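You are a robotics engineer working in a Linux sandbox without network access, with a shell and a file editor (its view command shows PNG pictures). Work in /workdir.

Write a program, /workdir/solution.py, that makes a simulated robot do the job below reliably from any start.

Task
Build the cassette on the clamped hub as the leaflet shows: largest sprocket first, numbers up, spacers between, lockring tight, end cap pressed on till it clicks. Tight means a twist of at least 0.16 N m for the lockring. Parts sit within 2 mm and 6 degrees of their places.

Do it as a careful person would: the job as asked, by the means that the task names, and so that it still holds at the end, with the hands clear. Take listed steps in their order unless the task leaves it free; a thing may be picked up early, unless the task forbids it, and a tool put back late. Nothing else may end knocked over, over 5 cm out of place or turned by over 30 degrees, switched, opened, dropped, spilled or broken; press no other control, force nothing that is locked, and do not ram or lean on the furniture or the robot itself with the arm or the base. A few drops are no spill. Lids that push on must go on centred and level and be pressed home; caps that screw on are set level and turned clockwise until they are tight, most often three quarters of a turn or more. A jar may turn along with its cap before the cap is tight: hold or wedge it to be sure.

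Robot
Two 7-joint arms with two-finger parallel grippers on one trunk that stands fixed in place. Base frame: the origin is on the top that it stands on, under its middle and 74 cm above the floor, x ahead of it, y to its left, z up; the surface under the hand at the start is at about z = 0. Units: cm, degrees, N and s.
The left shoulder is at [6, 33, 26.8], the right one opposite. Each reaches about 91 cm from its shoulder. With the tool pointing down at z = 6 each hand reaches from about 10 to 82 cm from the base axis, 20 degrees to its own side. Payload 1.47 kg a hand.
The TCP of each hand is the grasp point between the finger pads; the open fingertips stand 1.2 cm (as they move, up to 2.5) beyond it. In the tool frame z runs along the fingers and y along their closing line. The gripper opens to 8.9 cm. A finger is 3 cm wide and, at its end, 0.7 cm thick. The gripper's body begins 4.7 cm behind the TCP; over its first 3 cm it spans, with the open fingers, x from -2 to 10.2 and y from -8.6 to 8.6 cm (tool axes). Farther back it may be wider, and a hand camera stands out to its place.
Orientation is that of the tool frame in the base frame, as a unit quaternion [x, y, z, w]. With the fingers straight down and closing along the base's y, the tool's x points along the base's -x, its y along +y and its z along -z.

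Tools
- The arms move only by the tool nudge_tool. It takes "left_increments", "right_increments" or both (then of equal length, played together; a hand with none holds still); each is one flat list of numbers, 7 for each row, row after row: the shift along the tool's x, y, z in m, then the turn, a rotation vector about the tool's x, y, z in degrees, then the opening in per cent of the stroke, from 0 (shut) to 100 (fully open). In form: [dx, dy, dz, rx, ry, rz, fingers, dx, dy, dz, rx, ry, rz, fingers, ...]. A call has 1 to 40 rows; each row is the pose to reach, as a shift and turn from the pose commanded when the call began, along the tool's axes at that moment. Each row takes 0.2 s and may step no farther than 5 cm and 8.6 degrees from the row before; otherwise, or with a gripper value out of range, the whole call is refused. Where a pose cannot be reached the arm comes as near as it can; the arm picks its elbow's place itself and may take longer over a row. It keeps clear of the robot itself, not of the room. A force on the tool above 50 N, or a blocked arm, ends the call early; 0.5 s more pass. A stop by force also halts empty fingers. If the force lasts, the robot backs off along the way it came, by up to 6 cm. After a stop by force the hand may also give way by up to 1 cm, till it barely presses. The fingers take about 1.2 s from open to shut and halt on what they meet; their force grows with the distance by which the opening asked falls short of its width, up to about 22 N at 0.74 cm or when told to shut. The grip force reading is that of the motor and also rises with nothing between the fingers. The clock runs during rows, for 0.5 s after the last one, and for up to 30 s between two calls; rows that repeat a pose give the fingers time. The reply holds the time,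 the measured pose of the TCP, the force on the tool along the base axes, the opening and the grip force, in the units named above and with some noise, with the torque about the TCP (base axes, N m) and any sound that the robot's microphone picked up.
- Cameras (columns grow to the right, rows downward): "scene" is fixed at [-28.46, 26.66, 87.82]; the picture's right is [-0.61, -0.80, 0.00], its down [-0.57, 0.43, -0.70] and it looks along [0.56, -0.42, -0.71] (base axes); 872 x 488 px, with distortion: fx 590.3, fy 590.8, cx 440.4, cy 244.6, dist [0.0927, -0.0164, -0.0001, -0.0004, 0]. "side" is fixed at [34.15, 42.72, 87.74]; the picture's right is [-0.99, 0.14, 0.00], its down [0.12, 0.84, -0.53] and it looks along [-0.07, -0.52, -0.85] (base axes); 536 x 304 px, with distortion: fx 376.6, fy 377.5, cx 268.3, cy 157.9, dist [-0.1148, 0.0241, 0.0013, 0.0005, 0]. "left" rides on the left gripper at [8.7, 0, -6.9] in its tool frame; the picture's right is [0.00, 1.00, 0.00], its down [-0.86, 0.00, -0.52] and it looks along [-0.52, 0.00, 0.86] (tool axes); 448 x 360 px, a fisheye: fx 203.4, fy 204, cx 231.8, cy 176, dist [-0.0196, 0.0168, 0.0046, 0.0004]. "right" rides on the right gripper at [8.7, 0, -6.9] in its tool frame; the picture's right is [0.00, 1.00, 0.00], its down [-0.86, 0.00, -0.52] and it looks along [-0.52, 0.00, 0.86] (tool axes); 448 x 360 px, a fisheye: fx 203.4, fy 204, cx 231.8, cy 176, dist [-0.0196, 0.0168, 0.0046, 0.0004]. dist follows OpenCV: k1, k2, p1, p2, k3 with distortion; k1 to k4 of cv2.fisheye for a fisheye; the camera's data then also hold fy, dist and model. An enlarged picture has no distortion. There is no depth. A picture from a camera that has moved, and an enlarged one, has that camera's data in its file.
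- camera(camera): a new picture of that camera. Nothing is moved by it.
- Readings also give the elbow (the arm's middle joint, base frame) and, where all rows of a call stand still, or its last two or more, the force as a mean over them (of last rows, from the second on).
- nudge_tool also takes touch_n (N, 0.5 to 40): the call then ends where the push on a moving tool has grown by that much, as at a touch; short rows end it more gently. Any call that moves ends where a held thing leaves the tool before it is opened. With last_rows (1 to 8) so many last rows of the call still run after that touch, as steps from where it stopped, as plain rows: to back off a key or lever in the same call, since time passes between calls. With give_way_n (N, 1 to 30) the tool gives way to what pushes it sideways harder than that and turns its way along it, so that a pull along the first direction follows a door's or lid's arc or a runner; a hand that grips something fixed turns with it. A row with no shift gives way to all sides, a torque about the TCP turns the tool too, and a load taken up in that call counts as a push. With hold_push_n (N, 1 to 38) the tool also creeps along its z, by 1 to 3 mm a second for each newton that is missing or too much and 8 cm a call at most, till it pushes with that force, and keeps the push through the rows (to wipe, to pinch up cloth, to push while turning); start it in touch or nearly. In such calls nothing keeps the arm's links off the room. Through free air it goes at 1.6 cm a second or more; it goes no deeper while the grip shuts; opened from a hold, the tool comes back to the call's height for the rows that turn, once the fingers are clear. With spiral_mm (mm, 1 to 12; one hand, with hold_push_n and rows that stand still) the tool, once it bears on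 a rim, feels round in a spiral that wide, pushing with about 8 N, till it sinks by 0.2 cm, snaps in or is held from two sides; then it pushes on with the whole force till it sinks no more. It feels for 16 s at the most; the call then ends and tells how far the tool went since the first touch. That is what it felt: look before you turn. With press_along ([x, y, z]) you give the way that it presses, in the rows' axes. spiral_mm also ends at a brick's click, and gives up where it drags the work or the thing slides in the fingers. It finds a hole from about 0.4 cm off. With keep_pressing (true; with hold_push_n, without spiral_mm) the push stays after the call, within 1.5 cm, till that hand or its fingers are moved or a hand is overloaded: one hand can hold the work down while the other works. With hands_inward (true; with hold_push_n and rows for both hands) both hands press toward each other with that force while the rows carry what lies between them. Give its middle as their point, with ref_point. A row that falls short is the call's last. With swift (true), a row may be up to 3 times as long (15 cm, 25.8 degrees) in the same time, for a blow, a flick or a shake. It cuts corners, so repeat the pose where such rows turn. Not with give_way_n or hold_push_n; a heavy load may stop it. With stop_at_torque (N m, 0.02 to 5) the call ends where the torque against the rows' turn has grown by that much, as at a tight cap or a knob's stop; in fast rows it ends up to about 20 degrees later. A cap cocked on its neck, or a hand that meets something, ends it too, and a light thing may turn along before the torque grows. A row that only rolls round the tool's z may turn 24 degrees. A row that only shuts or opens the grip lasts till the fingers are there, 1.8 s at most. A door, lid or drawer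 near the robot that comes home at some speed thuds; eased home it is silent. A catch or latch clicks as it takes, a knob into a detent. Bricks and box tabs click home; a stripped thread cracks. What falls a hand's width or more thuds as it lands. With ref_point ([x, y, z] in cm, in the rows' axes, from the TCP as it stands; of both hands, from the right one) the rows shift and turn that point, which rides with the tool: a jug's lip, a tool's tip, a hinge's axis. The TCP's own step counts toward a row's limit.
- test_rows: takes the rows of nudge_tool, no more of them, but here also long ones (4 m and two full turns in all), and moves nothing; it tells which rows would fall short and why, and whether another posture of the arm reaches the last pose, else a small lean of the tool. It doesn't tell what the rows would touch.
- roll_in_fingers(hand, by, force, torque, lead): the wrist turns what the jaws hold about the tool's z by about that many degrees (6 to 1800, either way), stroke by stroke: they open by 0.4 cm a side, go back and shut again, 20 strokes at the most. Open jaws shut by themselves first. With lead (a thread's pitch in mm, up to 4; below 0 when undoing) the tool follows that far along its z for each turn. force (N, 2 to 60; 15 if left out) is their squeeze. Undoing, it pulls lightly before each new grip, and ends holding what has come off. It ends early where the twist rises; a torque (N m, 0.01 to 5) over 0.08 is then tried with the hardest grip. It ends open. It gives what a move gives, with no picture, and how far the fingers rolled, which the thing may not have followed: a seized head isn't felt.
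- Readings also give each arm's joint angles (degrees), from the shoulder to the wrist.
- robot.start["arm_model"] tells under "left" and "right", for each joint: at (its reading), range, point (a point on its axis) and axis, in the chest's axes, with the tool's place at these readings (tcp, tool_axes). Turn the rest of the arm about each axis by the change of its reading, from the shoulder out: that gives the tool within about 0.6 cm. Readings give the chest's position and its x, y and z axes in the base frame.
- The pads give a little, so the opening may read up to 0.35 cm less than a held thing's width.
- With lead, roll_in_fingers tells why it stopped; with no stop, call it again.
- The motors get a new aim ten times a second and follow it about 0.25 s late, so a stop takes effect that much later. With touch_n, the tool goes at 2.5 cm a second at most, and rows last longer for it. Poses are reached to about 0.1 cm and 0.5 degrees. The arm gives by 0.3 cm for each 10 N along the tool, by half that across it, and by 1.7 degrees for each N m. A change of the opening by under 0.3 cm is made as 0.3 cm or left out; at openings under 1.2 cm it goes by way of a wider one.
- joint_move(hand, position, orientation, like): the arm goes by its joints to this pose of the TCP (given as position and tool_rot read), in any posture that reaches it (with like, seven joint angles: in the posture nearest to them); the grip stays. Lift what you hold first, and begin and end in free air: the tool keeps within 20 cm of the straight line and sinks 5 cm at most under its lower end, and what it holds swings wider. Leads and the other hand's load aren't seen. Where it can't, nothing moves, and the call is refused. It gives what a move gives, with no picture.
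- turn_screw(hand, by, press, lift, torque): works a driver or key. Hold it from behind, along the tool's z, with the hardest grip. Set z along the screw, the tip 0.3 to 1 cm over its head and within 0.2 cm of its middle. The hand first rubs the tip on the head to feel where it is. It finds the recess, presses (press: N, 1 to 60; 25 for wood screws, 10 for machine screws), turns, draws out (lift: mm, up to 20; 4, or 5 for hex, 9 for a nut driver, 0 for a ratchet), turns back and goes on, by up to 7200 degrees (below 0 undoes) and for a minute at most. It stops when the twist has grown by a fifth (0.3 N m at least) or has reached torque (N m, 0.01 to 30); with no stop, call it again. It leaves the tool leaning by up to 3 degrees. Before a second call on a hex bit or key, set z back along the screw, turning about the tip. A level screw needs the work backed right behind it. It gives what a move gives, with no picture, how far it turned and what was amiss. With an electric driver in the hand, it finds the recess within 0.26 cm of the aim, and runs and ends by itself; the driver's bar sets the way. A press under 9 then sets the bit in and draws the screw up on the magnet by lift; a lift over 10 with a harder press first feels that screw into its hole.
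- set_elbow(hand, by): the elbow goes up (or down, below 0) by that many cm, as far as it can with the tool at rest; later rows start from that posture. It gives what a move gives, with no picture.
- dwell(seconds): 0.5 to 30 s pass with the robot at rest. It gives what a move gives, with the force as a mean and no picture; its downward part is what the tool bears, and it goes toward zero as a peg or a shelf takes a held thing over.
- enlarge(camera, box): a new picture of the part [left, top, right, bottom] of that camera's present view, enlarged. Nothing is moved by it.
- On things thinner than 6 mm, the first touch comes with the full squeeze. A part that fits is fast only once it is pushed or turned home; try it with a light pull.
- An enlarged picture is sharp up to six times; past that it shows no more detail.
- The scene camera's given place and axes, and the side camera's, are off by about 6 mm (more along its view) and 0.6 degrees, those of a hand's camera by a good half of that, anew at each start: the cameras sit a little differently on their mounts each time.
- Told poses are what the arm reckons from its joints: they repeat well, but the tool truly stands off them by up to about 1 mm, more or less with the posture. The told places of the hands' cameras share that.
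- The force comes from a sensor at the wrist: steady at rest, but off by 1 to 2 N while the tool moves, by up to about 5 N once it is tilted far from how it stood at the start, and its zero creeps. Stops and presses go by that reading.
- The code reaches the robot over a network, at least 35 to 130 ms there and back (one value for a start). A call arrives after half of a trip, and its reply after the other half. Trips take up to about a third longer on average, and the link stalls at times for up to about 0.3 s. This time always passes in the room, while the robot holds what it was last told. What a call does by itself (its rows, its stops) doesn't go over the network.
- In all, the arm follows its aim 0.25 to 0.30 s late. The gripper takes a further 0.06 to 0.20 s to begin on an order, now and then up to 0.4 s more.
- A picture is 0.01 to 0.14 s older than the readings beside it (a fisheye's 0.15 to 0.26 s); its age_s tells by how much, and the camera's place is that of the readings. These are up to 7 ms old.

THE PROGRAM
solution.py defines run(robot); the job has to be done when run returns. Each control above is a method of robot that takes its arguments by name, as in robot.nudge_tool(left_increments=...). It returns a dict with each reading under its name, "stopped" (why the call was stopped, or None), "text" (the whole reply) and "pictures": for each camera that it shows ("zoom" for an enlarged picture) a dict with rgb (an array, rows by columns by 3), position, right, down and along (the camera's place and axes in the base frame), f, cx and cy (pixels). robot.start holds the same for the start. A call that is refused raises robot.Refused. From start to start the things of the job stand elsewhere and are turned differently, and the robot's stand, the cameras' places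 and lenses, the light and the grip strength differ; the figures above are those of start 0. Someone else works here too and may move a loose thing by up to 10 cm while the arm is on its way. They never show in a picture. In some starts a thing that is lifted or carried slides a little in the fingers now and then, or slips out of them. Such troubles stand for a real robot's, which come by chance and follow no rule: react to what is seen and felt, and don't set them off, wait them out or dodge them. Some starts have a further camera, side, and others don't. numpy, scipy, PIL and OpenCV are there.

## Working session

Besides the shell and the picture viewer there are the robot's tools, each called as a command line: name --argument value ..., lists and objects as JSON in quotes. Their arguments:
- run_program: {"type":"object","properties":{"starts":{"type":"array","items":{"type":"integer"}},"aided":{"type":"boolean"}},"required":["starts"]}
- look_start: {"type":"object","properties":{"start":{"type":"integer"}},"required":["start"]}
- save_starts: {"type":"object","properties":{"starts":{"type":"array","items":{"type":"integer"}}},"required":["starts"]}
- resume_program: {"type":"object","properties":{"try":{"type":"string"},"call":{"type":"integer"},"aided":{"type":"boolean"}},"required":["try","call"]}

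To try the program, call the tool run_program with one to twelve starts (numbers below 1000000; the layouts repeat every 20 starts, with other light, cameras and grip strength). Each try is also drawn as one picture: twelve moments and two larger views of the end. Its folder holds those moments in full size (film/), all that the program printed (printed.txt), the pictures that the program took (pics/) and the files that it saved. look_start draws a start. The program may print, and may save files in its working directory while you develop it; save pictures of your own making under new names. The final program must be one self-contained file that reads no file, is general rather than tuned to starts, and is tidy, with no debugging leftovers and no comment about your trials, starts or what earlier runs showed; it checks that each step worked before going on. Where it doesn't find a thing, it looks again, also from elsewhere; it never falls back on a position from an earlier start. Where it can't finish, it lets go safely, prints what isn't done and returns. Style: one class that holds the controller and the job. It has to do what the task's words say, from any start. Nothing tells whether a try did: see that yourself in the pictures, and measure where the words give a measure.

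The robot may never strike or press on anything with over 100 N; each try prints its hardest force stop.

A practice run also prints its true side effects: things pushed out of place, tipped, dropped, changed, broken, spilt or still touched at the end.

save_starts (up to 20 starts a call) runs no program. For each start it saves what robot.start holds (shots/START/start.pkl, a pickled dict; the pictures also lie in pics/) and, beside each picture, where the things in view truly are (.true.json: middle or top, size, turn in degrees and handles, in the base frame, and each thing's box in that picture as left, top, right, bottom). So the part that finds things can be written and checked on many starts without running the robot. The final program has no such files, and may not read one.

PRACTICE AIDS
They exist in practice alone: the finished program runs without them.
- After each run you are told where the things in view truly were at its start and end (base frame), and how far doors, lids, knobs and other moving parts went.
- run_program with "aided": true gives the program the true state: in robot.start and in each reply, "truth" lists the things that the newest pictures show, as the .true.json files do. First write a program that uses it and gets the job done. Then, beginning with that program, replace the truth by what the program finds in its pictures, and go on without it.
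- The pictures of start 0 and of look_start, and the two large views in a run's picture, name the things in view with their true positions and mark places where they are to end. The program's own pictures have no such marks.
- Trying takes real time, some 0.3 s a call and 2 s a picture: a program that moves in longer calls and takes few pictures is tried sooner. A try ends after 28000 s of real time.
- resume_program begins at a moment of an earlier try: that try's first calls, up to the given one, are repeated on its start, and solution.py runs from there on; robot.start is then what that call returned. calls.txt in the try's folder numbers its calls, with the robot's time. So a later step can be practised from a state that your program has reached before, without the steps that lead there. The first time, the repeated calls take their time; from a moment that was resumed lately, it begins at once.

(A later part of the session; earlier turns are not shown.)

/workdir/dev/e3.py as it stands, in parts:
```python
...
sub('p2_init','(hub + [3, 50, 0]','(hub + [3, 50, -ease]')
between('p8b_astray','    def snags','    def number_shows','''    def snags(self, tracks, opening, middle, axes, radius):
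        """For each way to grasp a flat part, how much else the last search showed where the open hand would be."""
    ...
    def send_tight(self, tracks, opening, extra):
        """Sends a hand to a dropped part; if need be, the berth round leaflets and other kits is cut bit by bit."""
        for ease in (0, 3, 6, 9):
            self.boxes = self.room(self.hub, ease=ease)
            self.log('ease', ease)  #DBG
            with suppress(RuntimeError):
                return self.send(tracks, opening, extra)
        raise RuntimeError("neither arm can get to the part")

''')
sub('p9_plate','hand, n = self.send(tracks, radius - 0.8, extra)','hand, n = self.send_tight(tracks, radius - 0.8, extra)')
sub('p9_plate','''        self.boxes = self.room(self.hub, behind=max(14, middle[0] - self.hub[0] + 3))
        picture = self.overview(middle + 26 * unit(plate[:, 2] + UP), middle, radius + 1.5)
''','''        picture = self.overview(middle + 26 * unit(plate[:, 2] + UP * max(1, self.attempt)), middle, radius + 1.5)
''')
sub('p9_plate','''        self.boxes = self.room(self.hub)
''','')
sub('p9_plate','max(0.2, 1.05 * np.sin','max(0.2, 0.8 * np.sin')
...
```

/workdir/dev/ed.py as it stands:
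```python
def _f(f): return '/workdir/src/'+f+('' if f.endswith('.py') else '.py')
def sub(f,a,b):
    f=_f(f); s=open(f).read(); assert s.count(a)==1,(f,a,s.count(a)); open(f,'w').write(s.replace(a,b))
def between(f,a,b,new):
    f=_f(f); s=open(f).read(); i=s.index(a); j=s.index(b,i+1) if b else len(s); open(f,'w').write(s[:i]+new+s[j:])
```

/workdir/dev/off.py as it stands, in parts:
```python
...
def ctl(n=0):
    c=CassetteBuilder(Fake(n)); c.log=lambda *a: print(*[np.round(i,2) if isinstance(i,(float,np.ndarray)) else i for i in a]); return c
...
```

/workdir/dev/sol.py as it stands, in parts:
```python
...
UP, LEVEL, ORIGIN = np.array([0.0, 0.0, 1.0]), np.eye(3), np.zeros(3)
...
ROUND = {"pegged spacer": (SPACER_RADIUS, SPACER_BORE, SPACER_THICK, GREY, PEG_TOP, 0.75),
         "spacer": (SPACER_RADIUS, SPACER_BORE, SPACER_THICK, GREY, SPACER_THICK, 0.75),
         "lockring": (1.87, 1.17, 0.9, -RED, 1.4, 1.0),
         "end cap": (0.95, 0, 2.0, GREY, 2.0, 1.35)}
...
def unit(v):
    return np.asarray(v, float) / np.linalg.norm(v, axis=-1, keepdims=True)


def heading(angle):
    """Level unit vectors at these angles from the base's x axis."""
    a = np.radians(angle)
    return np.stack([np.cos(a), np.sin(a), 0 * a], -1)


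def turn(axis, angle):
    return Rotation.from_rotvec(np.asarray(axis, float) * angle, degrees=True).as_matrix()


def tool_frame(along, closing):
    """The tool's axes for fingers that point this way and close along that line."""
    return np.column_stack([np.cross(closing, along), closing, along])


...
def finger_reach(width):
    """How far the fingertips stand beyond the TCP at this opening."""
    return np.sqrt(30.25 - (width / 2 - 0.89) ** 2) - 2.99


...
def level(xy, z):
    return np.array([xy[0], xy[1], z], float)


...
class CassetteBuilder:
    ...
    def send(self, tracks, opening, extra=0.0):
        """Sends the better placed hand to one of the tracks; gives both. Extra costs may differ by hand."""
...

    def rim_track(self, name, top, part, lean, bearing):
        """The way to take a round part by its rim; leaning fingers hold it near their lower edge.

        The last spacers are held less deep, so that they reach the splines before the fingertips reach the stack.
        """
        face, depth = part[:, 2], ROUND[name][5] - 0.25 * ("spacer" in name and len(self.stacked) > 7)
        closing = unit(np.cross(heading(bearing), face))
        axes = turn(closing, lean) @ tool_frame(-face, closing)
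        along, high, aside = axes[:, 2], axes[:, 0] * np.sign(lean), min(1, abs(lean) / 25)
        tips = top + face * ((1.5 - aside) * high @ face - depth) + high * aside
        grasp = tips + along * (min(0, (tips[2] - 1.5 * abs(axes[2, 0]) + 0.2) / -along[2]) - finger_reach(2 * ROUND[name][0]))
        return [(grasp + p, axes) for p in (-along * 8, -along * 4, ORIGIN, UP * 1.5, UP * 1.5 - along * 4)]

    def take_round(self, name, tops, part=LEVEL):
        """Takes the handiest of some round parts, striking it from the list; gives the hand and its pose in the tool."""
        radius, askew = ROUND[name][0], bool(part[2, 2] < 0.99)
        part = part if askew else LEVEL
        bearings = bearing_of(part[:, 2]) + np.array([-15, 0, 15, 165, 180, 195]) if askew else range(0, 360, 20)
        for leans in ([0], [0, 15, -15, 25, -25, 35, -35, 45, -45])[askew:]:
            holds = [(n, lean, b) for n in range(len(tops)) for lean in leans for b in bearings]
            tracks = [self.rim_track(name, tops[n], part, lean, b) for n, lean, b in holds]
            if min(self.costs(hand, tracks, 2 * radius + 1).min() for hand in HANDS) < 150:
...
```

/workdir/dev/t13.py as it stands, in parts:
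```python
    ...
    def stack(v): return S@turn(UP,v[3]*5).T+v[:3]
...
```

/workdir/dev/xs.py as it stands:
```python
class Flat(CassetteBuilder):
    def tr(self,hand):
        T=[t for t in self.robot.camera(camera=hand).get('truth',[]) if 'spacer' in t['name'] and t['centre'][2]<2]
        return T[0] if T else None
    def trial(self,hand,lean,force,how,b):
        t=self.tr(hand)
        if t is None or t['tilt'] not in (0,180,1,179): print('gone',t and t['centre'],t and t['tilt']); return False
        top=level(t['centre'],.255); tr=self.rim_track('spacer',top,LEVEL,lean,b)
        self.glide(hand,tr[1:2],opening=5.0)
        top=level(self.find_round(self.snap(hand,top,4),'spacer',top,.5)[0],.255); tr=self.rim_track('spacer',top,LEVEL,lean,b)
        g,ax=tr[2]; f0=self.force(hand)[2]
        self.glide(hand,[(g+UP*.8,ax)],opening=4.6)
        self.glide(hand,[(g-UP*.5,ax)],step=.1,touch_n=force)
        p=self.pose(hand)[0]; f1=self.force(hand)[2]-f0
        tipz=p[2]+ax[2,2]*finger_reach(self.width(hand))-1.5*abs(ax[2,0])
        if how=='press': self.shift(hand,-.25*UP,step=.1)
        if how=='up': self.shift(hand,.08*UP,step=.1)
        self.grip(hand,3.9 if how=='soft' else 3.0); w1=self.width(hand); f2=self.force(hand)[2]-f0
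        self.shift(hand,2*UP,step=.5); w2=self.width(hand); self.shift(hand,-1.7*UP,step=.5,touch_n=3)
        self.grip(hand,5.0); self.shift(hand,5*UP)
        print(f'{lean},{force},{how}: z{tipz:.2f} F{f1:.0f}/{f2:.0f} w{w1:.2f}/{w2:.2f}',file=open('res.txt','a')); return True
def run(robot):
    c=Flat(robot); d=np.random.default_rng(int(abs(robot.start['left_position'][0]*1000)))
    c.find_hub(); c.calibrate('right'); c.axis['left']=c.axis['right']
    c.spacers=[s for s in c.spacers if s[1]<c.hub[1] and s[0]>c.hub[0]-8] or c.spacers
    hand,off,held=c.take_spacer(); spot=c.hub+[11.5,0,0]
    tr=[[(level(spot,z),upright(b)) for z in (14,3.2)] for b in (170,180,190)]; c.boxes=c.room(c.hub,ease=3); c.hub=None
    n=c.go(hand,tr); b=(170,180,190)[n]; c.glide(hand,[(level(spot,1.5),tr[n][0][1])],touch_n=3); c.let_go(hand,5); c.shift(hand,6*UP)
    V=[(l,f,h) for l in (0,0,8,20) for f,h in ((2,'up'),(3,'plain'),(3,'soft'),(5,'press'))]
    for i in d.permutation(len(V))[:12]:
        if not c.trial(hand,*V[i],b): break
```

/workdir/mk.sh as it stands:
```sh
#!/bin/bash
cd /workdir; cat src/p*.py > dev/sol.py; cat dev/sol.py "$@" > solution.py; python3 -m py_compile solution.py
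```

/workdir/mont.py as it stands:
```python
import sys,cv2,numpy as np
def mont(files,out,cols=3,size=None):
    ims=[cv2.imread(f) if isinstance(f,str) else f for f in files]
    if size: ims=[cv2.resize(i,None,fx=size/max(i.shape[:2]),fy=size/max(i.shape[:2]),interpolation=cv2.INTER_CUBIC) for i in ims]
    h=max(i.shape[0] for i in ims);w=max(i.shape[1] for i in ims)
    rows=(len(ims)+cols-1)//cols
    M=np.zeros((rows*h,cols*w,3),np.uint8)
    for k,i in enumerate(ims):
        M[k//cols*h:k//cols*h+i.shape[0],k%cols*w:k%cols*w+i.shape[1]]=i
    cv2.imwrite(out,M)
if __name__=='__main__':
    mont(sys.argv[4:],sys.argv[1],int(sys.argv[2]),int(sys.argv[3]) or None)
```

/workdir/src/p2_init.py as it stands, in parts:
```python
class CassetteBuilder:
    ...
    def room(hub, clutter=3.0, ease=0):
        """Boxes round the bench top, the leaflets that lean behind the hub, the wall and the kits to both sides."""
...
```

run_program --starts '[277,280,282,283]' --aided true

```text
start 277: the program ran to its end; ended at 208 s after 176 calls; force stops 1, the hardest at 50 N; side effects: none; picture: runs/050_start277/film.png
truly, at the start (base frame, cm): spoke guard middle [37.4, -23.7, 7.7], turned -92.0 degrees; shiny thirty-two-tooth sprocket middle [39.0, 24.8, 7.3], turned -92.0 degrees; sprocket spacer middle [18.1, 13.2, 2.7], turned -95.0 degrees; shiny twenty-eight-tooth sprocket middle [32.5, -23.5, 6.5], turned -92.0 degrees; sprocket spacer middle [12.1, -12.8, 2.7], turned -82.0 degrees; shiny twenty-five-tooth sprocket middle [29.3, 25.0, 5.9], turned -92.0 degrees; sprocket spacer middle [24.4, 12.7, 2.7], turned -95.0 degrees; shiny twenty-two-tooth sprocket middle [34.1, 24.9, 5.3], turned -92.0 degrees; sprocket spacer middle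 [18.5, -11.9, 2.7], turned -82.0 degrees; shiny twenty-tooth sprocket middle [22.9, -23.2, 4.9], turned -92.0 degrees; sprocket spacer middle [30.8, 12.1, 2.7], turned -95.0 degrees; shiny eighteen-tooth sprocket middle [24.5, 25.2, 4.5], turned -92.0 degrees; sprocket spacer middle [24.8, -11.1, 2.7], turned -82.0 degrees; shiny sixteen-tooth sprocket middle [27.6, -23.4, 4.1], turned -92.0 degrees; sprocket spacer middle [37.2, 11.6, 2.7], turned -95.0 degrees; shiny fourteen-tooth sprocket middle [19.6, 25.3, 3.7], turned -92.0 degrees
truly, at the end (base frame, cm): spoke guard middle [38.7, -25.9, 7.7], turned -101.0 degrees; shiny thirty-two-tooth sprocket middle [39.0, 24.8, 7.3], turned -92.0 degrees; sprocket spacer middle [18.1, 13.2, 2.7], turned -95.0 degrees; shiny twenty-eight-tooth sprocket middle [34.3, -25.4, 6.5], turned -101.0 degrees; sprocket spacer middle [12.1, -12.8, 2.7], turned -83.0 degrees; shiny twenty-five-tooth sprocket middle [29.3, 25.0, 5.9], turned -92.0 degrees; sprocket spacer middle [24.4, 12.7, 2.7], turned -95.0 degrees; shiny twenty-two-tooth sprocket middle [34.1, 24.9, 5.3], turned -92.0 degrees; sprocket spacer middle [18.5, -12.0, 2.7], turned -83.0 degrees; shiny twenty-tooth sprocket middle [24.8, -23.6, 4.9], turned -100.0 degrees; sprocket spacer middle [30.8, 12.1, 2.7], turned -95.0 degrees; shiny eighteen-tooth sprocket middle [24.5, 25.2, 4.5], turned -92.0 degrees; sprocket spacer middle [42.5, -0.8, 0.1], turned -79.0 degrees; shiny sixteen-tooth sprocket middle [29.5, -24.2, 4.1], turned -101.0 degrees; sprocket spacer middle [37.2, 11.6, 2.7], turned -95.0 degrees; shiny fourteen-tooth sprocket middle [19.6, 25.3, 3.7], turned -92.0 degrees

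start 280: the program ran to its end; ended at 52 s after 44 calls; force stops 0; side effects: none; picture: runs/050_start280/film.png
truly, at the start (base frame, cm): spoke guard middle [35.1, -34.0, 7.7], turned -90.0 degrees; shiny thirty-two-tooth sprocket middle [37.6, 15.8, 7.3], turned -90.0 degrees; sprocket spacer middle [12.4, 4.3, 2.7], turned -90.0 degrees; shiny twenty-eight-tooth sprocket middle [30.3, -34.0, 6.5], turned -90.0 degrees; sprocket spacer middle [11.9, -20.6, 2.7], turned -93.0 degrees; shiny twenty-five-tooth sprocket middle [27.9, 15.8, 5.9], turned -90.0 degrees; sprocket spacer middle [18.8, 4.2, 2.7], turned -90.0 degrees; shiny twenty-two-tooth sprocket middle [32.7, 15.8, 5.3], turned -90.0 degrees; sprocket spacer middle [18.3, -20.9, 2.7], turned -93.0 degrees; shiny twenty-tooth sprocket middle [20.6, -34.0, 4.9], turned -90.0 degrees; sprocket spacer middle [25.2, 4.2, 2.7], turned -90.0 degrees; shiny eighteen-tooth sprocket middle [23.1, 15.7, 4.5], turned -90.0 degrees; sprocket spacer middle [24.7, -21.2, 2.7], turned -93.0 degrees; shiny sixteen-tooth sprocket middle [25.4, -34.0, 4.1], turned -90.0 degrees; sprocket spacer middle [31.6, 4.2, 2.7], turned -90.0 degrees; shiny fourteen-tooth sprocket middle [18.2, 15.7, 3.7], turned -90.0 degrees
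truly, at the end (base frame, cm): spoke guard middle [35.1, -34.0, 7.7], turned -90.0 degrees; shiny thirty-two-tooth sprocket middle [37.6, 15.8, 7.3], turned -90.0 degrees; sprocket spacer middle [12.4, 4.3, 2.7], turned -90.0 degrees; shiny twenty-eight-tooth sprocket middle [30.3, -34.0, 6.5], turned -90.0 degrees; sprocket spacer middle [11.9, -20.6, 2.7], turned -92.0 degrees; shiny twenty-five-tooth sprocket middle [27.9, 15.8, 5.9], turned -90.0 degrees; sprocket spacer middle [18.8, 4.2, 2.7], turned -90.0 degrees; shiny twenty-two-tooth sprocket middle [32.7, 15.8, 5.3], turned -90.0 degrees; sprocket spacer middle [18.3, -20.8, 2.7], turned -92.0 degrees; shiny twenty-tooth sprocket middle [20.6, -34.0, 4.9], turned -90.0 degrees; sprocket spacer middle [25.2, 4.2, 2.7], turned -90.0 degrees; shiny eighteen-tooth sprocket middle [23.1, 15.7, 4.5], turned -90.0 degrees; sprocket spacer middle [24.7, -21.0, 2.7], turned -92.0 degrees; shiny sixteen-tooth sprocket middle [25.4, -34.0, 4.1], turned -90.0 degrees; sprocket spacer middle [31.6, 4.2, 2.7], turned -90.0 degrees; shiny fourteen-tooth sprocket middle [18.2, 15.7, 3.7], turned -90.0 degrees
gone None None

start 282: the program ran to its end; ended at 202 s after 168 calls; force stops 3, the hardest at 50 N; side effects: none; picture: runs/050_start282/film.png
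truly, at the start (base frame, cm): spoke guard middle [35.1, -24.0, 7.7], turned -90.0 degrees; shiny thirty-two-tooth sprocket middle [39.9, 24.8, 7.3], turned -88.0 degrees; sprocket spacer middle [17.4, 13.3, 2.7], turned -89.0 degrees; shiny twenty-eight-tooth sprocket middle [30.3, -24.0, 6.5], turned -90.0 degrees; sprocket spacer middle [15.4, -12.5, 2.7], turned -87.0 degrees; shiny twenty-five-tooth sprocket middle [30.2, 24.4, 5.9], turned -88.0 degrees; sprocket spacer middle [23.8, 13.4, 2.7], turned -89.0 degrees; shiny twenty-two-tooth sprocket middle [35.0, 24.6, 5.3], turned -88.0 degrees; sprocket spacer middle [21.8, -12.2, 2.7], turned -87.0 degrees; shiny twenty-tooth sprocket middle [20.6, -24.0, 4.9], turned -90.0 degrees; sprocket spacer middle [30.2, 13.6, 2.7], turned -89.0 degrees; shiny eighteen-tooth sprocket middle [25.4, 24.2, 4.5], turned -88.0 degrees; sprocket spacer middle [28.2, -11.9, 2.7], turned -87.0 degrees; shiny sixteen-tooth sprocket middle [25.4, -24.0, 4.1], turned -90.0 degrees; sprocket spacer middle [36.6, 13.7, 2.7], turned -89.0 degrees; shiny fourteen-tooth sprocket middle [20.5, 24.0, 3.7], turned -88.0 degrees
truly, at the end (base frame, cm): spoke guard middle [35.1, -24.0, 7.7], turned -90.0 degrees; shiny thirty-two-tooth sprocket middle [39.9, 24.8, 7.3], turned -88.0 degrees; sprocket spacer middle [17.4, 13.3, 2.7], turned -89.0 degrees; shiny twenty-eight-tooth sprocket middle [30.3, -24.0, 6.5], turned -90.0 degrees; sprocket spacer middle [15.4, -12.3, 2.7], turned -87.0 degrees; shiny twenty-five-tooth sprocket middle [30.2, 24.4, 5.9], turned -88.0 degrees; sprocket spacer middle [23.8, 13.4, 2.7], turned -89.0 degrees; shiny twenty-two-tooth sprocket middle [35.0, 24.6, 5.3], turned -88.0 degrees; sprocket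 spacer middle [36.0, 2.6, 0.1], turned -67.0 degrees; shiny twenty-tooth sprocket middle [20.6, -24.0, 4.9], turned -90.0 degrees; sprocket spacer middle [30.2, 13.6, 2.7], turned -89.0 degrees; shiny eighteen-tooth sprocket middle [25.4, 24.2, 4.5], turned -88.0 degrees; sprocket spacer middle [28.2, -11.7, 2.7], turned -87.0 degrees; shiny sixteen-tooth sprocket middle [25.4, -24.0, 4.1], turned -90.0 degrees; sprocket spacer middle [36.6, 13.7, 2.7], turned -89.0 degrees; shiny fourteen-tooth sprocket middle [20.5, 24.0, 3.7], turned -88.0 degrees

start 283: the program ran to its end; ended at 50 s after 43 calls; force stops 0; side effects: none; picture: runs/050_start283/film.png
truly, at the start (base frame, cm): spoke guard middle [37.7, -28.3, 7.7], turned -87.0 degrees; shiny thirty-two-tooth sprocket middle [35.1, 21.0, 7.3], turned -90.0 degrees; sprocket spacer middle [16.4, 9.1, 2.7], turned -92.0 degrees; shiny twenty-eight-tooth sprocket middle [32.8, -28.5, 6.5], turned -87.0 degrees; sprocket spacer middle [13.6, -16.4, 2.7], turned -86.0 degrees; shiny twenty-five-tooth sprocket middle [25.5, 21.0, 5.9], turned -90.0 degrees; sprocket spacer middle [22.8, 8.9, 2.7], turned -92.0 degrees; shiny twenty-two-tooth sprocket middle [30.2, 21.0, 5.3], turned -90.0 degrees; sprocket spacer middle [20.0, -16.0, 2.7], turned -86.0 degrees; shiny twenty-tooth sprocket middle [23.2, -29.0, 4.9], turned -87.0 degrees; sprocket spacer middle [29.2, 8.7, 2.7], turned -92.0 degrees; shiny eighteen-tooth sprocket middle [20.6, 21.0, 4.5], turned -90.0 degrees; sprocket spacer middle [26.4, -15.6, 2.7], turned -86.0 degrees; shiny sixteen-tooth sprocket middle [28.0, -28.7, 4.1], turned -87.0 degrees; sprocket spacer middle [35.6, 8.6, 2.7], turned -92.0 degrees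; shiny fourteen-tooth sprocket middle [15.8, 21.0, 3.7], turned -90.0 degrees
truly, at the end (base frame, cm): spoke guard middle [37.7, -28.3, 7.7], turned -87.0 degrees; shiny thirty-two-tooth sprocket middle [35.1, 21.0, 7.3], turned -90.0 degrees; sprocket spacer middle [16.4, 9.1, 2.7], turned -92.0 degrees; shiny twenty-eight-tooth sprocket middle [32.8, -28.5, 6.5], turned -87.0 degrees; sprocket spacer middle [13.6, -16.4, 2.7], turned -86.0 degrees; shiny twenty-five-tooth sprocket middle [25.5, 21.0, 5.9], turned -90.0 degrees; sprocket spacer middle [22.8, 8.9, 2.7], turned -92.0 degrees; shiny twenty-two-tooth sprocket middle [30.2, 21.0, 5.3], turned -90.0 degrees; sprocket spacer middle [20.0, -16.0, 2.7], turned -86.0 degrees; shiny twenty-tooth sprocket middle [23.2, -29.0, 4.9], turned -87.0 degrees; sprocket spacer middle [29.2, 8.7, 2.7], turned -92.0 degrees; shiny eighteen-tooth sprocket middle [20.6, 21.0, 4.5], turned -90.0 degrees; sprocket spacer middle [26.4, -15.6, 2.7], turned -86.0 degrees; shiny sixteen-tooth sprocket middle [28.0, -28.7, 4.1], turned -87.0 degrees; sprocket spacer middle [35.6, 8.6, 2.7], turned -92.0 degrees; shiny fourteen-tooth sprocket middle [15.8, 21.0, 3.7], turned -90.0 degrees
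gone None None
```

```bash
cd /workdir; sort runs/050_start277/res.txt; echo; sort runs/050_start282/res.txt; grep -v 'jm' runs/050_start280/log.txt | tail -12 | cut -c1-170
```

```text
0,2,up: z1.11 F-4/-4 w3.04/3.04
0,2,up: z1.14 F-2/-2 w3.00/3.04
0,3,plain: z0.56 F0/-0 w3.00/3.00
0,3,plain: z0.59 F-0/0 w3.00/3.00
0,5,press: z1.36 F1/6 w3.00/3.00
20,2,up: z0.03 F0/6 w2.96/2.96
20,3,plain: z0.04 F0/6 w3.08/3.00
20,3,soft: z0.02 F0/2 w4.03/3.88
20,5,press: z0.03 F1/11 w3.12/3.00
8,2,up: z0.04 F1/6 w2.96/2.96
8,3,soft: z0.03 F1/2 w4.07/4.07
8,5,press: z0.04 F1/11 w3.15/3.00

0,3,plain: z1.00 F-10/-10 w2.97/2.97
0,3,plain: z1.00 F-9/-8 w3.00/3.00
0,3,soft: z1.03 F-7/-7 w3.92/3.92
0,3,soft: z1.68 F-7/-7 w3.89/3.89
0,5,press: z0.95 F0/6 w3.00/3.00
0,5,press: z1.04 F-1/4 w3.00/3.00
20,3,plain: z0.01 F0/8 w3.05/3.00
20,5,press: z0.01 F0/10 w2.69/2.97
8,2,up: z0.01 F1/4 w3.05/3.00
8,3,plain: z0.02 F0/8 w2.69/3.00
8,3,soft: z-0.00 F1/2 w3.95/3.89
8,5,press: z0.01 F2/11 w2.83/3.05
[33] glide left [31.09, -21.47, 8.48] err [0.01, -0.0, -0.02] w 5.07 F [0.1, 0.0, 0.1]  []
[35] take pegged spacer left 0 160 [31.54, -21.25, 2.75] [0.45, 0.22, -0.1] 0.92
[35] glide left [31.54, -21.25, 8.38] err [0.02, 0.0, -0.01] w 5.07 F [0.1, 0.0, 0.0]  []
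[36] glide left [31.54, -21.25, 4.38] err [-0.02, 0.0, -0.01] w 5.07 F [0.2, 0.1, 0.2]  []
[38] glide left [31.54, -21.25, 4.38] err [-0.04, -0.03, 0.01] w 4.12 F [0.0, -0.1, 0.2]  []
[40] glide left [31.54, -21.25, 5.38] err [-0.0, -0.02, 0.03] w 4.12 F [0.1, 0.1, 0.0]  []
[41] glide left [31.54, -21.25, 5.88] err [-0.0, 0.01, -0.0] w 4.12 F [0.1, 0.2, 0.0]  []
[43] glide left [31.54, -21.25, 9.88] err [0.01, 0.03, 0.02] w 4.12 F [0.1, 0.2, 0.0]  []
[45] glide left [37.21, -9.34, 14.0] err [-0.03, -0.02, -0.04] w 4.12 F [0.2, -0.2, -0.1]  []
[46] glide left [37.21, -9.34, 1.5] err [0.08, 0.04, 5.97] w 4.12 F [1.9, -0.5, 0.8] stopped in row 3 (left hand): the force on the tool changed by as much []
[50] glide left [37.29, -9.3, 7.47] err [-0.02, -0.07, -0.01] w 5.01 F [1.5, -0.2, 0.7]  []
[51] glide left [37.29, -9.3, 13.47] err [-0.09, -0.02, -0.02] w 5.01 F [0.2, 0.0, -0.1]  []
```

```bash
cd /workdir/dev; python3 - <<'E'
s=open('xs.py').read()
s=s.replace("g,ax=tr[2]; f0","g,ax=tr[2]; g=g-level(g+ax@(1.35*np.sign(-ax[2,0])*(lean>0),0,finger_reach(4.14))-top,0); f0")
s=s.replace("c.hub+[11.5,0,0]","c.hub+[10.5,0,0]").replace("(170,180,190)","(80,90,100,260,270,280)").replace("c.boxes=c.room(c.hub,ease=3); c.hub=None","c.boxes=c.room(c.hub,ease=5)")
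s=s.replace("V=[(l,f,h) for l in (0,0,8,20) for f,h in ((2,'up'),(3,'plain'),(3,'soft'),(5,'press'))]","V=[(l,f,h) for l in (0,0,10,25) for f,h in ((3,'plain'),(3,'soft'),(5,'press'))]")
open('xs.py','w').write(s)
E
cd ..; ./mk.sh dev/xs.py
```

```text
(no output)
```

run_program --starts '[280,282,283]' --aided true

```text
start 280: the program ran to its end; ended at 57 s after 45 calls; force stops 0; side effects: none; picture: runs/051_start280/film.png
truly, at the start (base frame, cm): spoke guard middle [35.1, -34.0, 7.7], turned -90.0 degrees; shiny thirty-two-tooth sprocket middle [37.6, 15.8, 7.3], turned -90.0 degrees; sprocket spacer middle [12.4, 4.3, 2.7], turned -90.0 degrees; shiny twenty-eight-tooth sprocket middle [30.3, -34.0, 6.5], turned -90.0 degrees; sprocket spacer middle [11.9, -20.6, 2.7], turned -93.0 degrees; shiny twenty-five-tooth sprocket middle [27.9, 15.8, 5.9], turned -90.0 degrees; sprocket spacer middle [18.8, 4.2, 2.7], turned -90.0 degrees; shiny twenty-two-tooth sprocket middle [32.7, 15.8, 5.3], turned -90.0 degrees; sprocket spacer middle [18.3, -20.9, 2.7], turned -93.0 degrees; shiny twenty-tooth sprocket middle [20.6, -34.0, 4.9], turned -90.0 degrees; sprocket spacer middle [25.2, 4.2, 2.7], turned -90.0 degrees; shiny eighteen-tooth sprocket middle [23.1, 15.7, 4.5], turned -90.0 degrees; sprocket spacer middle [24.7, -21.2, 2.7], turned -93.0 degrees; shiny sixteen-tooth sprocket middle [25.4, -34.0, 4.1], turned -90.0 degrees; sprocket spacer middle [31.6, 4.2, 2.7], turned -90.0 degrees; shiny fourteen-tooth sprocket middle [18.2, 15.7, 3.7], turned -90.0 degrees
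truly, at the end (base frame, cm): spoke guard middle [35.1, -34.0, 7.7], turned -90.0 degrees; shiny thirty-two-tooth sprocket middle [37.6, 15.8, 7.3], turned -90.0 degrees; sprocket spacer middle [12.4, 4.3, 2.7], turned -90.0 degrees; shiny twenty-eight-tooth sprocket middle [30.3, -34.0, 6.5], turned -90.0 degrees; sprocket spacer middle [11.9, -20.6, 2.7], turned -92.0 degrees; shiny twenty-five-tooth sprocket middle [27.9, 15.8, 5.9], turned -90.0 degrees; sprocket spacer middle [18.8, 4.2, 2.7], turned -90.0 degrees; shiny twenty-two-tooth sprocket middle [32.7, 15.8, 5.3], turned -90.0 degrees; sprocket spacer middle [18.3, -20.8, 2.7], turned -92.0 degrees; shiny twenty-tooth sprocket middle [20.6, -34.0, 4.9], turned -90.0 degrees; sprocket spacer middle [25.2, 4.2, 2.7], turned -90.0 degrees; shiny eighteen-tooth sprocket middle [23.1, 15.7, 4.5], turned -90.0 degrees; sprocket spacer middle [24.7, -21.0, 2.7], turned -92.0 degrees; shiny sixteen-tooth sprocket middle [25.4, -34.0, 4.1], turned -90.0 degrees; sprocket spacer middle [31.6, 4.2, 2.7], turned -90.0 degrees; shiny fourteen-tooth sprocket middle [18.2, 15.7, 3.7], turned -90.0 degrees
gone None None

start 282: the program ran to its end; ended at 204 s after 164 calls; force stops 0; side effects: none; picture: runs/051_start282/film.png
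truly, at the start (base frame, cm): spoke guard middle [35.1, -24.0, 7.7], turned -90.0 degrees; shiny thirty-two-tooth sprocket middle [39.9, 24.8, 7.3], turned -88.0 degrees; sprocket spacer middle [17.4, 13.3, 2.7], turned -89.0 degrees; shiny twenty-eight-tooth sprocket middle [30.3, -24.0, 6.5], turned -90.0 degrees; sprocket spacer middle [15.4, -12.5, 2.7], turned -87.0 degrees; shiny twenty-five-tooth sprocket middle [30.2, 24.4, 5.9], turned -88.0 degrees; sprocket spacer middle [23.8, 13.4, 2.7], turned -89.0 degrees; shiny twenty-two-tooth sprocket middle [35.0, 24.6, 5.3], turned -88.0 degrees; sprocket spacer middle [21.8, -12.2, 2.7], turned -87.0 degrees; shiny twenty-tooth sprocket middle [20.6, -24.0, 4.9], turned -90.0 degrees; sprocket spacer middle [30.2, 13.6, 2.7], turned -89.0 degrees; shiny eighteen-tooth sprocket middle [25.4, 24.2, 4.5], turned -88.0 degrees; sprocket spacer middle [28.2, -11.9, 2.7], turned -87.0 degrees; shiny sixteen-tooth sprocket middle [25.4, -24.0, 4.1], turned -90.0 degrees; sprocket spacer middle [36.6, 13.7, 2.7], turned -89.0 degrees; shiny fourteen-tooth sprocket middle [20.5, 24.0, 3.7], turned -88.0 degrees
truly, at the end (base frame, cm): spoke guard middle [35.1, -24.0, 7.7], turned -90.0 degrees; shiny thirty-two-tooth sprocket middle [39.9, 24.8, 7.3], turned -88.0 degrees; sprocket spacer middle [17.4, 13.3, 2.7], turned -89.0 degrees; shiny twenty-eight-tooth sprocket middle [30.3, -24.0, 6.5], turned -90.0 degrees; sprocket spacer middle [15.5, -12.1, 2.7], turned -88.0 degrees; shiny twenty-five-tooth sprocket middle [30.2, 24.4, 5.9], turned -88.0 degrees; sprocket spacer middle [23.8, 13.4, 2.7], turned -89.0 degrees; shiny twenty-two-tooth sprocket middle [35.0, 24.6, 5.3], turned -88.0 degrees; sprocket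 spacer middle [35.7, 1.0, 0.1], turned 13.0 degrees; shiny twenty-tooth sprocket middle [20.6, -24.0, 4.9], turned -90.0 degrees; sprocket spacer middle [30.2, 13.6, 2.7], turned -89.0 degrees; shiny eighteen-tooth sprocket middle [25.4, 24.2, 4.5], turned -88.0 degrees; sprocket spacer middle [28.2, -11.7, 2.7], turned -88.0 degrees; shiny sixteen-tooth sprocket middle [25.4, -24.0, 4.1], turned -90.0 degrees; sprocket spacer middle [36.6, 13.7, 2.7], turned -89.0 degrees; shiny fourteen-tooth sprocket middle [20.5, 24.0, 3.7], turned -88.0 degrees

start 283: the program ran to its end; ended at 214 s after 166 calls; force stops 1, the hardest at 50 N; side effects: none; picture: runs/051_start283/film.png
truly, at the start (base frame, cm): spoke guard middle [37.7, -28.3, 7.7], turned -87.0 degrees; shiny thirty-two-tooth sprocket middle [35.1, 21.0, 7.3], turned -90.0 degrees; sprocket spacer middle [16.4, 9.1, 2.7], turned -92.0 degrees; shiny twenty-eight-tooth sprocket middle [32.8, -28.5, 6.5], turned -87.0 degrees; sprocket spacer middle [13.6, -16.4, 2.7], turned -86.0 degrees; shiny twenty-five-tooth sprocket middle [25.5, 21.0, 5.9], turned -90.0 degrees; sprocket spacer middle [22.8, 8.9, 2.7], turned -92.0 degrees; shiny twenty-two-tooth sprocket middle [30.2, 21.0, 5.3], turned -90.0 degrees; sprocket spacer middle [20.0, -16.0, 2.7], turned -86.0 degrees; shiny twenty-tooth sprocket middle [23.2, -29.0, 4.9], turned -87.0 degrees; sprocket spacer middle [29.2, 8.7, 2.7], turned -92.0 degrees; shiny eighteen-tooth sprocket middle [20.6, 21.0, 4.5], turned -90.0 degrees; sprocket spacer middle [26.4, -15.6, 2.7], turned -86.0 degrees; shiny sixteen-tooth sprocket middle [28.0, -28.7, 4.1], turned -87.0 degrees; sprocket spacer middle [35.6, 8.6, 2.7],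 turned -92.0 degrees; shiny fourteen-tooth sprocket middle [15.8, 21.0, 3.7], turned -90.0 degrees
truly, at the end (base frame, cm): spoke guard middle [37.7, -28.3, 7.7], turned -87.0 degrees; shiny thirty-two-tooth sprocket middle [35.1, 21.0, 7.3], turned -90.0 degrees; sprocket spacer middle [16.4, 9.1, 2.7], turned -92.0 degrees; shiny twenty-eight-tooth sprocket middle [32.8, -28.5, 6.5], turned -87.0 degrees; sprocket spacer middle [13.6, -16.4, 2.7], turned -86.0 degrees; shiny twenty-five-tooth sprocket middle [25.5, 21.0, 5.9], turned -90.0 degrees; sprocket spacer middle [22.8, 8.9, 2.7], turned -92.0 degrees; shiny twenty-two-tooth sprocket middle [30.2, 21.0, 5.3], turned -90.0 degrees; sprocket spacer middle [20.0, -16.0, 2.7], turned -86.0 degrees; shiny twenty-tooth sprocket middle [23.2, -29.0, 4.9], turned -87.0 degrees; sprocket spacer middle [29.2, 8.7, 2.7], turned -92.0 degrees; shiny eighteen-tooth sprocket middle [20.6, 21.0, 4.5], turned -90.0 degrees; sprocket spacer middle [36.5, -4.1, 0.1], turned 28.0 degrees; shiny sixteen-tooth sprocket middle [28.0, -28.7, 4.1], turned -87.0 degrees; sprocket spacer middle [35.6, 8.6, 2.7], turned -92.0 degrees; shiny fourteen-tooth sprocket middle [15.8, 21.0, 3.7], turned -90.0 degrees
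```

```bash
cd /workdir; cat runs/051_*/res.txt | sort
```

```text
0,3,plain: z-0.00 F1/3 w4.12/4.12
0,3,plain: z0.02 F0/2 w4.12/4.12
0,3,plain: z0.03 F0/3 w4.15/3.04
0,3,plain: z0.03 F1/2 w4.12/4.12
0,3,soft: z0.01 F0/2 w4.12/4.12
0,3,soft: z0.01 F0/2 w4.15/4.15
0,3,soft: z0.02 F1/3 w4.12/4.12
0,3,soft: z0.03 F0/3 w4.12/4.12
0,5,press: z0.00 F1/8 w4.12/4.12
0,5,press: z0.01 F0/7 w4.15/4.15
0,5,press: z0.01 F1/7 w4.12/4.12
0,5,press: z0.06 F1/6 w4.12/4.12
10,3,plain: z0.01 F0/2 w4.12/4.12
10,3,plain: z0.02 F1/2 w4.12/4.12
10,3,soft: z0.01 F0/2 w4.12/4.12
10,3,soft: z0.01 F1/1 w4.15/4.15
10,5,press: z-0.00 F1/6 w4.12/4.12
10,5,press: z0.03 F0/7 w4.12/4.12
25,3,plain: z0.00 F1/2 w4.12/4.12
25,3,plain: z0.01 F0/2 w4.09/4.09
25,3,soft: z0.01 F1/2 w4.12/4.12
25,3,soft: z0.05 F1/3 w4.12/4.12
25,5,press: z-0.00 F1/6 w4.12/4.12
25,5,press: z0.01 F0/8 w4.12/4.12
```

```bash
cd /workdir; grep -h -B3 '50 N\|above' runs/051_start283/log.txt | cut -c1-200 | head; cd dev; cat > e4.py <<'E'
from ed import *
sub('pb_job','''                self.boxes = self.room(self.hub)
''','')
sub('p8b_astray','''            with suppress(RuntimeError):
                return self.send(tracks, opening, extra)
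''','''            try:
                return self.send(tracks, opening, extra)
            except RuntimeError:
                continue
            finally:
                self.boxes = self.room(self.hub)
''')
between('pa_ring','    def rim_track','    def take_round','''    def rim_track(self, name, top, part, lean, bearing):
        """The way to take a round part by its rim; leaning fingers hold it near their lower edge.

        The last spacers are held less deep, so that they reach the splines before the fingertips reach the stack.
        """
        face, radius = part[:, 2], ROUND[name][0]
        depth = min(ROUND[name][5] - 0.25 * ("spacer" in name and len(self.stacked) > 7), top[2] + 0.2)
        aside = 1.35 if lean and top[2] < 0.6 else min(1, abs(lean) / 25)
        closing = unit(np.cross(heading(bearing), face))
        axes = turn(closing, lean) @ tool_frame(-face, closing)
        along, high = axes[:, 2], axes[:, 0] * np.sign(lean)
        tips = top + face * ((1.5 - aside) * high @ face - depth) + high * aside
        in_bench = max(0, 1.5 * abs(axes[2, 0]) - tips[2] - 0.2)
        grasp = tips + along * (in_bench / along[2] - finger_reach(2 * radius))
        return [(grasp + p, axes) for p in (-along * 8, -along * 4, ORIGIN, UP * 1.5, UP * 1.5 - along * 4)]

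''')
E
python3 e4.py; cat > t55.py <<'E'
from off import *
c=ctl(0)
for lean in (0,15,-25,35):
    top=np.array([30,0,.25]); g,ax=c.rim_track('spacer',top,LEVEL,lean,40)[2]
    print(lean,[ (g+ax@(s*1.5,0,finger_reach(4.14))-top).round(2) for s in (1,-1)])
E
python3 t55.py
```

```text
0 [array([ 1.15,  0.96, -0.45]), array([-1.15, -0.96, -0.45])]
15 [array([2.11, 1.77, 0.33]), array([-0.11, -0.09, -0.45])]
-25 [array([ 0.1 ,  0.09, -0.45]), array([-1.98, -1.66,  0.82])]
35 [array([1.79, 1.5 , 1.27]), array([-0.09, -0.08, -0.45])]
```

```bash
cd /workdir && ./mk.sh && wc -l solution.py && python3 -c "import ast;ast.parse(open('solution.py').read())" && ls && cat mk.sh && wc -l src/*.py
```

```text
1874 solution.py
__pycache__
dev
emb.sh
last.sh
lg.sh
mk.sh
mont.py
pics
runs
shots
solution.py
src
src_036
src_043
src_044
src_046
src_old1
start0
tools_dump.py
v
#!/bin/bash
cd /workdir; cat src/p*.py > dev/sol.py; cat dev/sol.py "$@" > solution.py; python3 -m py_compile solution.py
    46 src/p0_head.py
    23 src/p0b_parts.py
    73 src/p1_util.py
    79 src/p1b_shapes.py
    47 src/p2_init.py
   151 src/p3_arm.py
   209 src/p4_move.py
    75 src/p5_pic.py
    99 src/p6_fit.py
   160 src/p7_find.py
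   105 src/p8_survey.py
   128 src/p8b_astray.py
   371 src/p9_plate.py
   236 src/pa_ring.py
    72 src/pb_job.py
  1874 total
```

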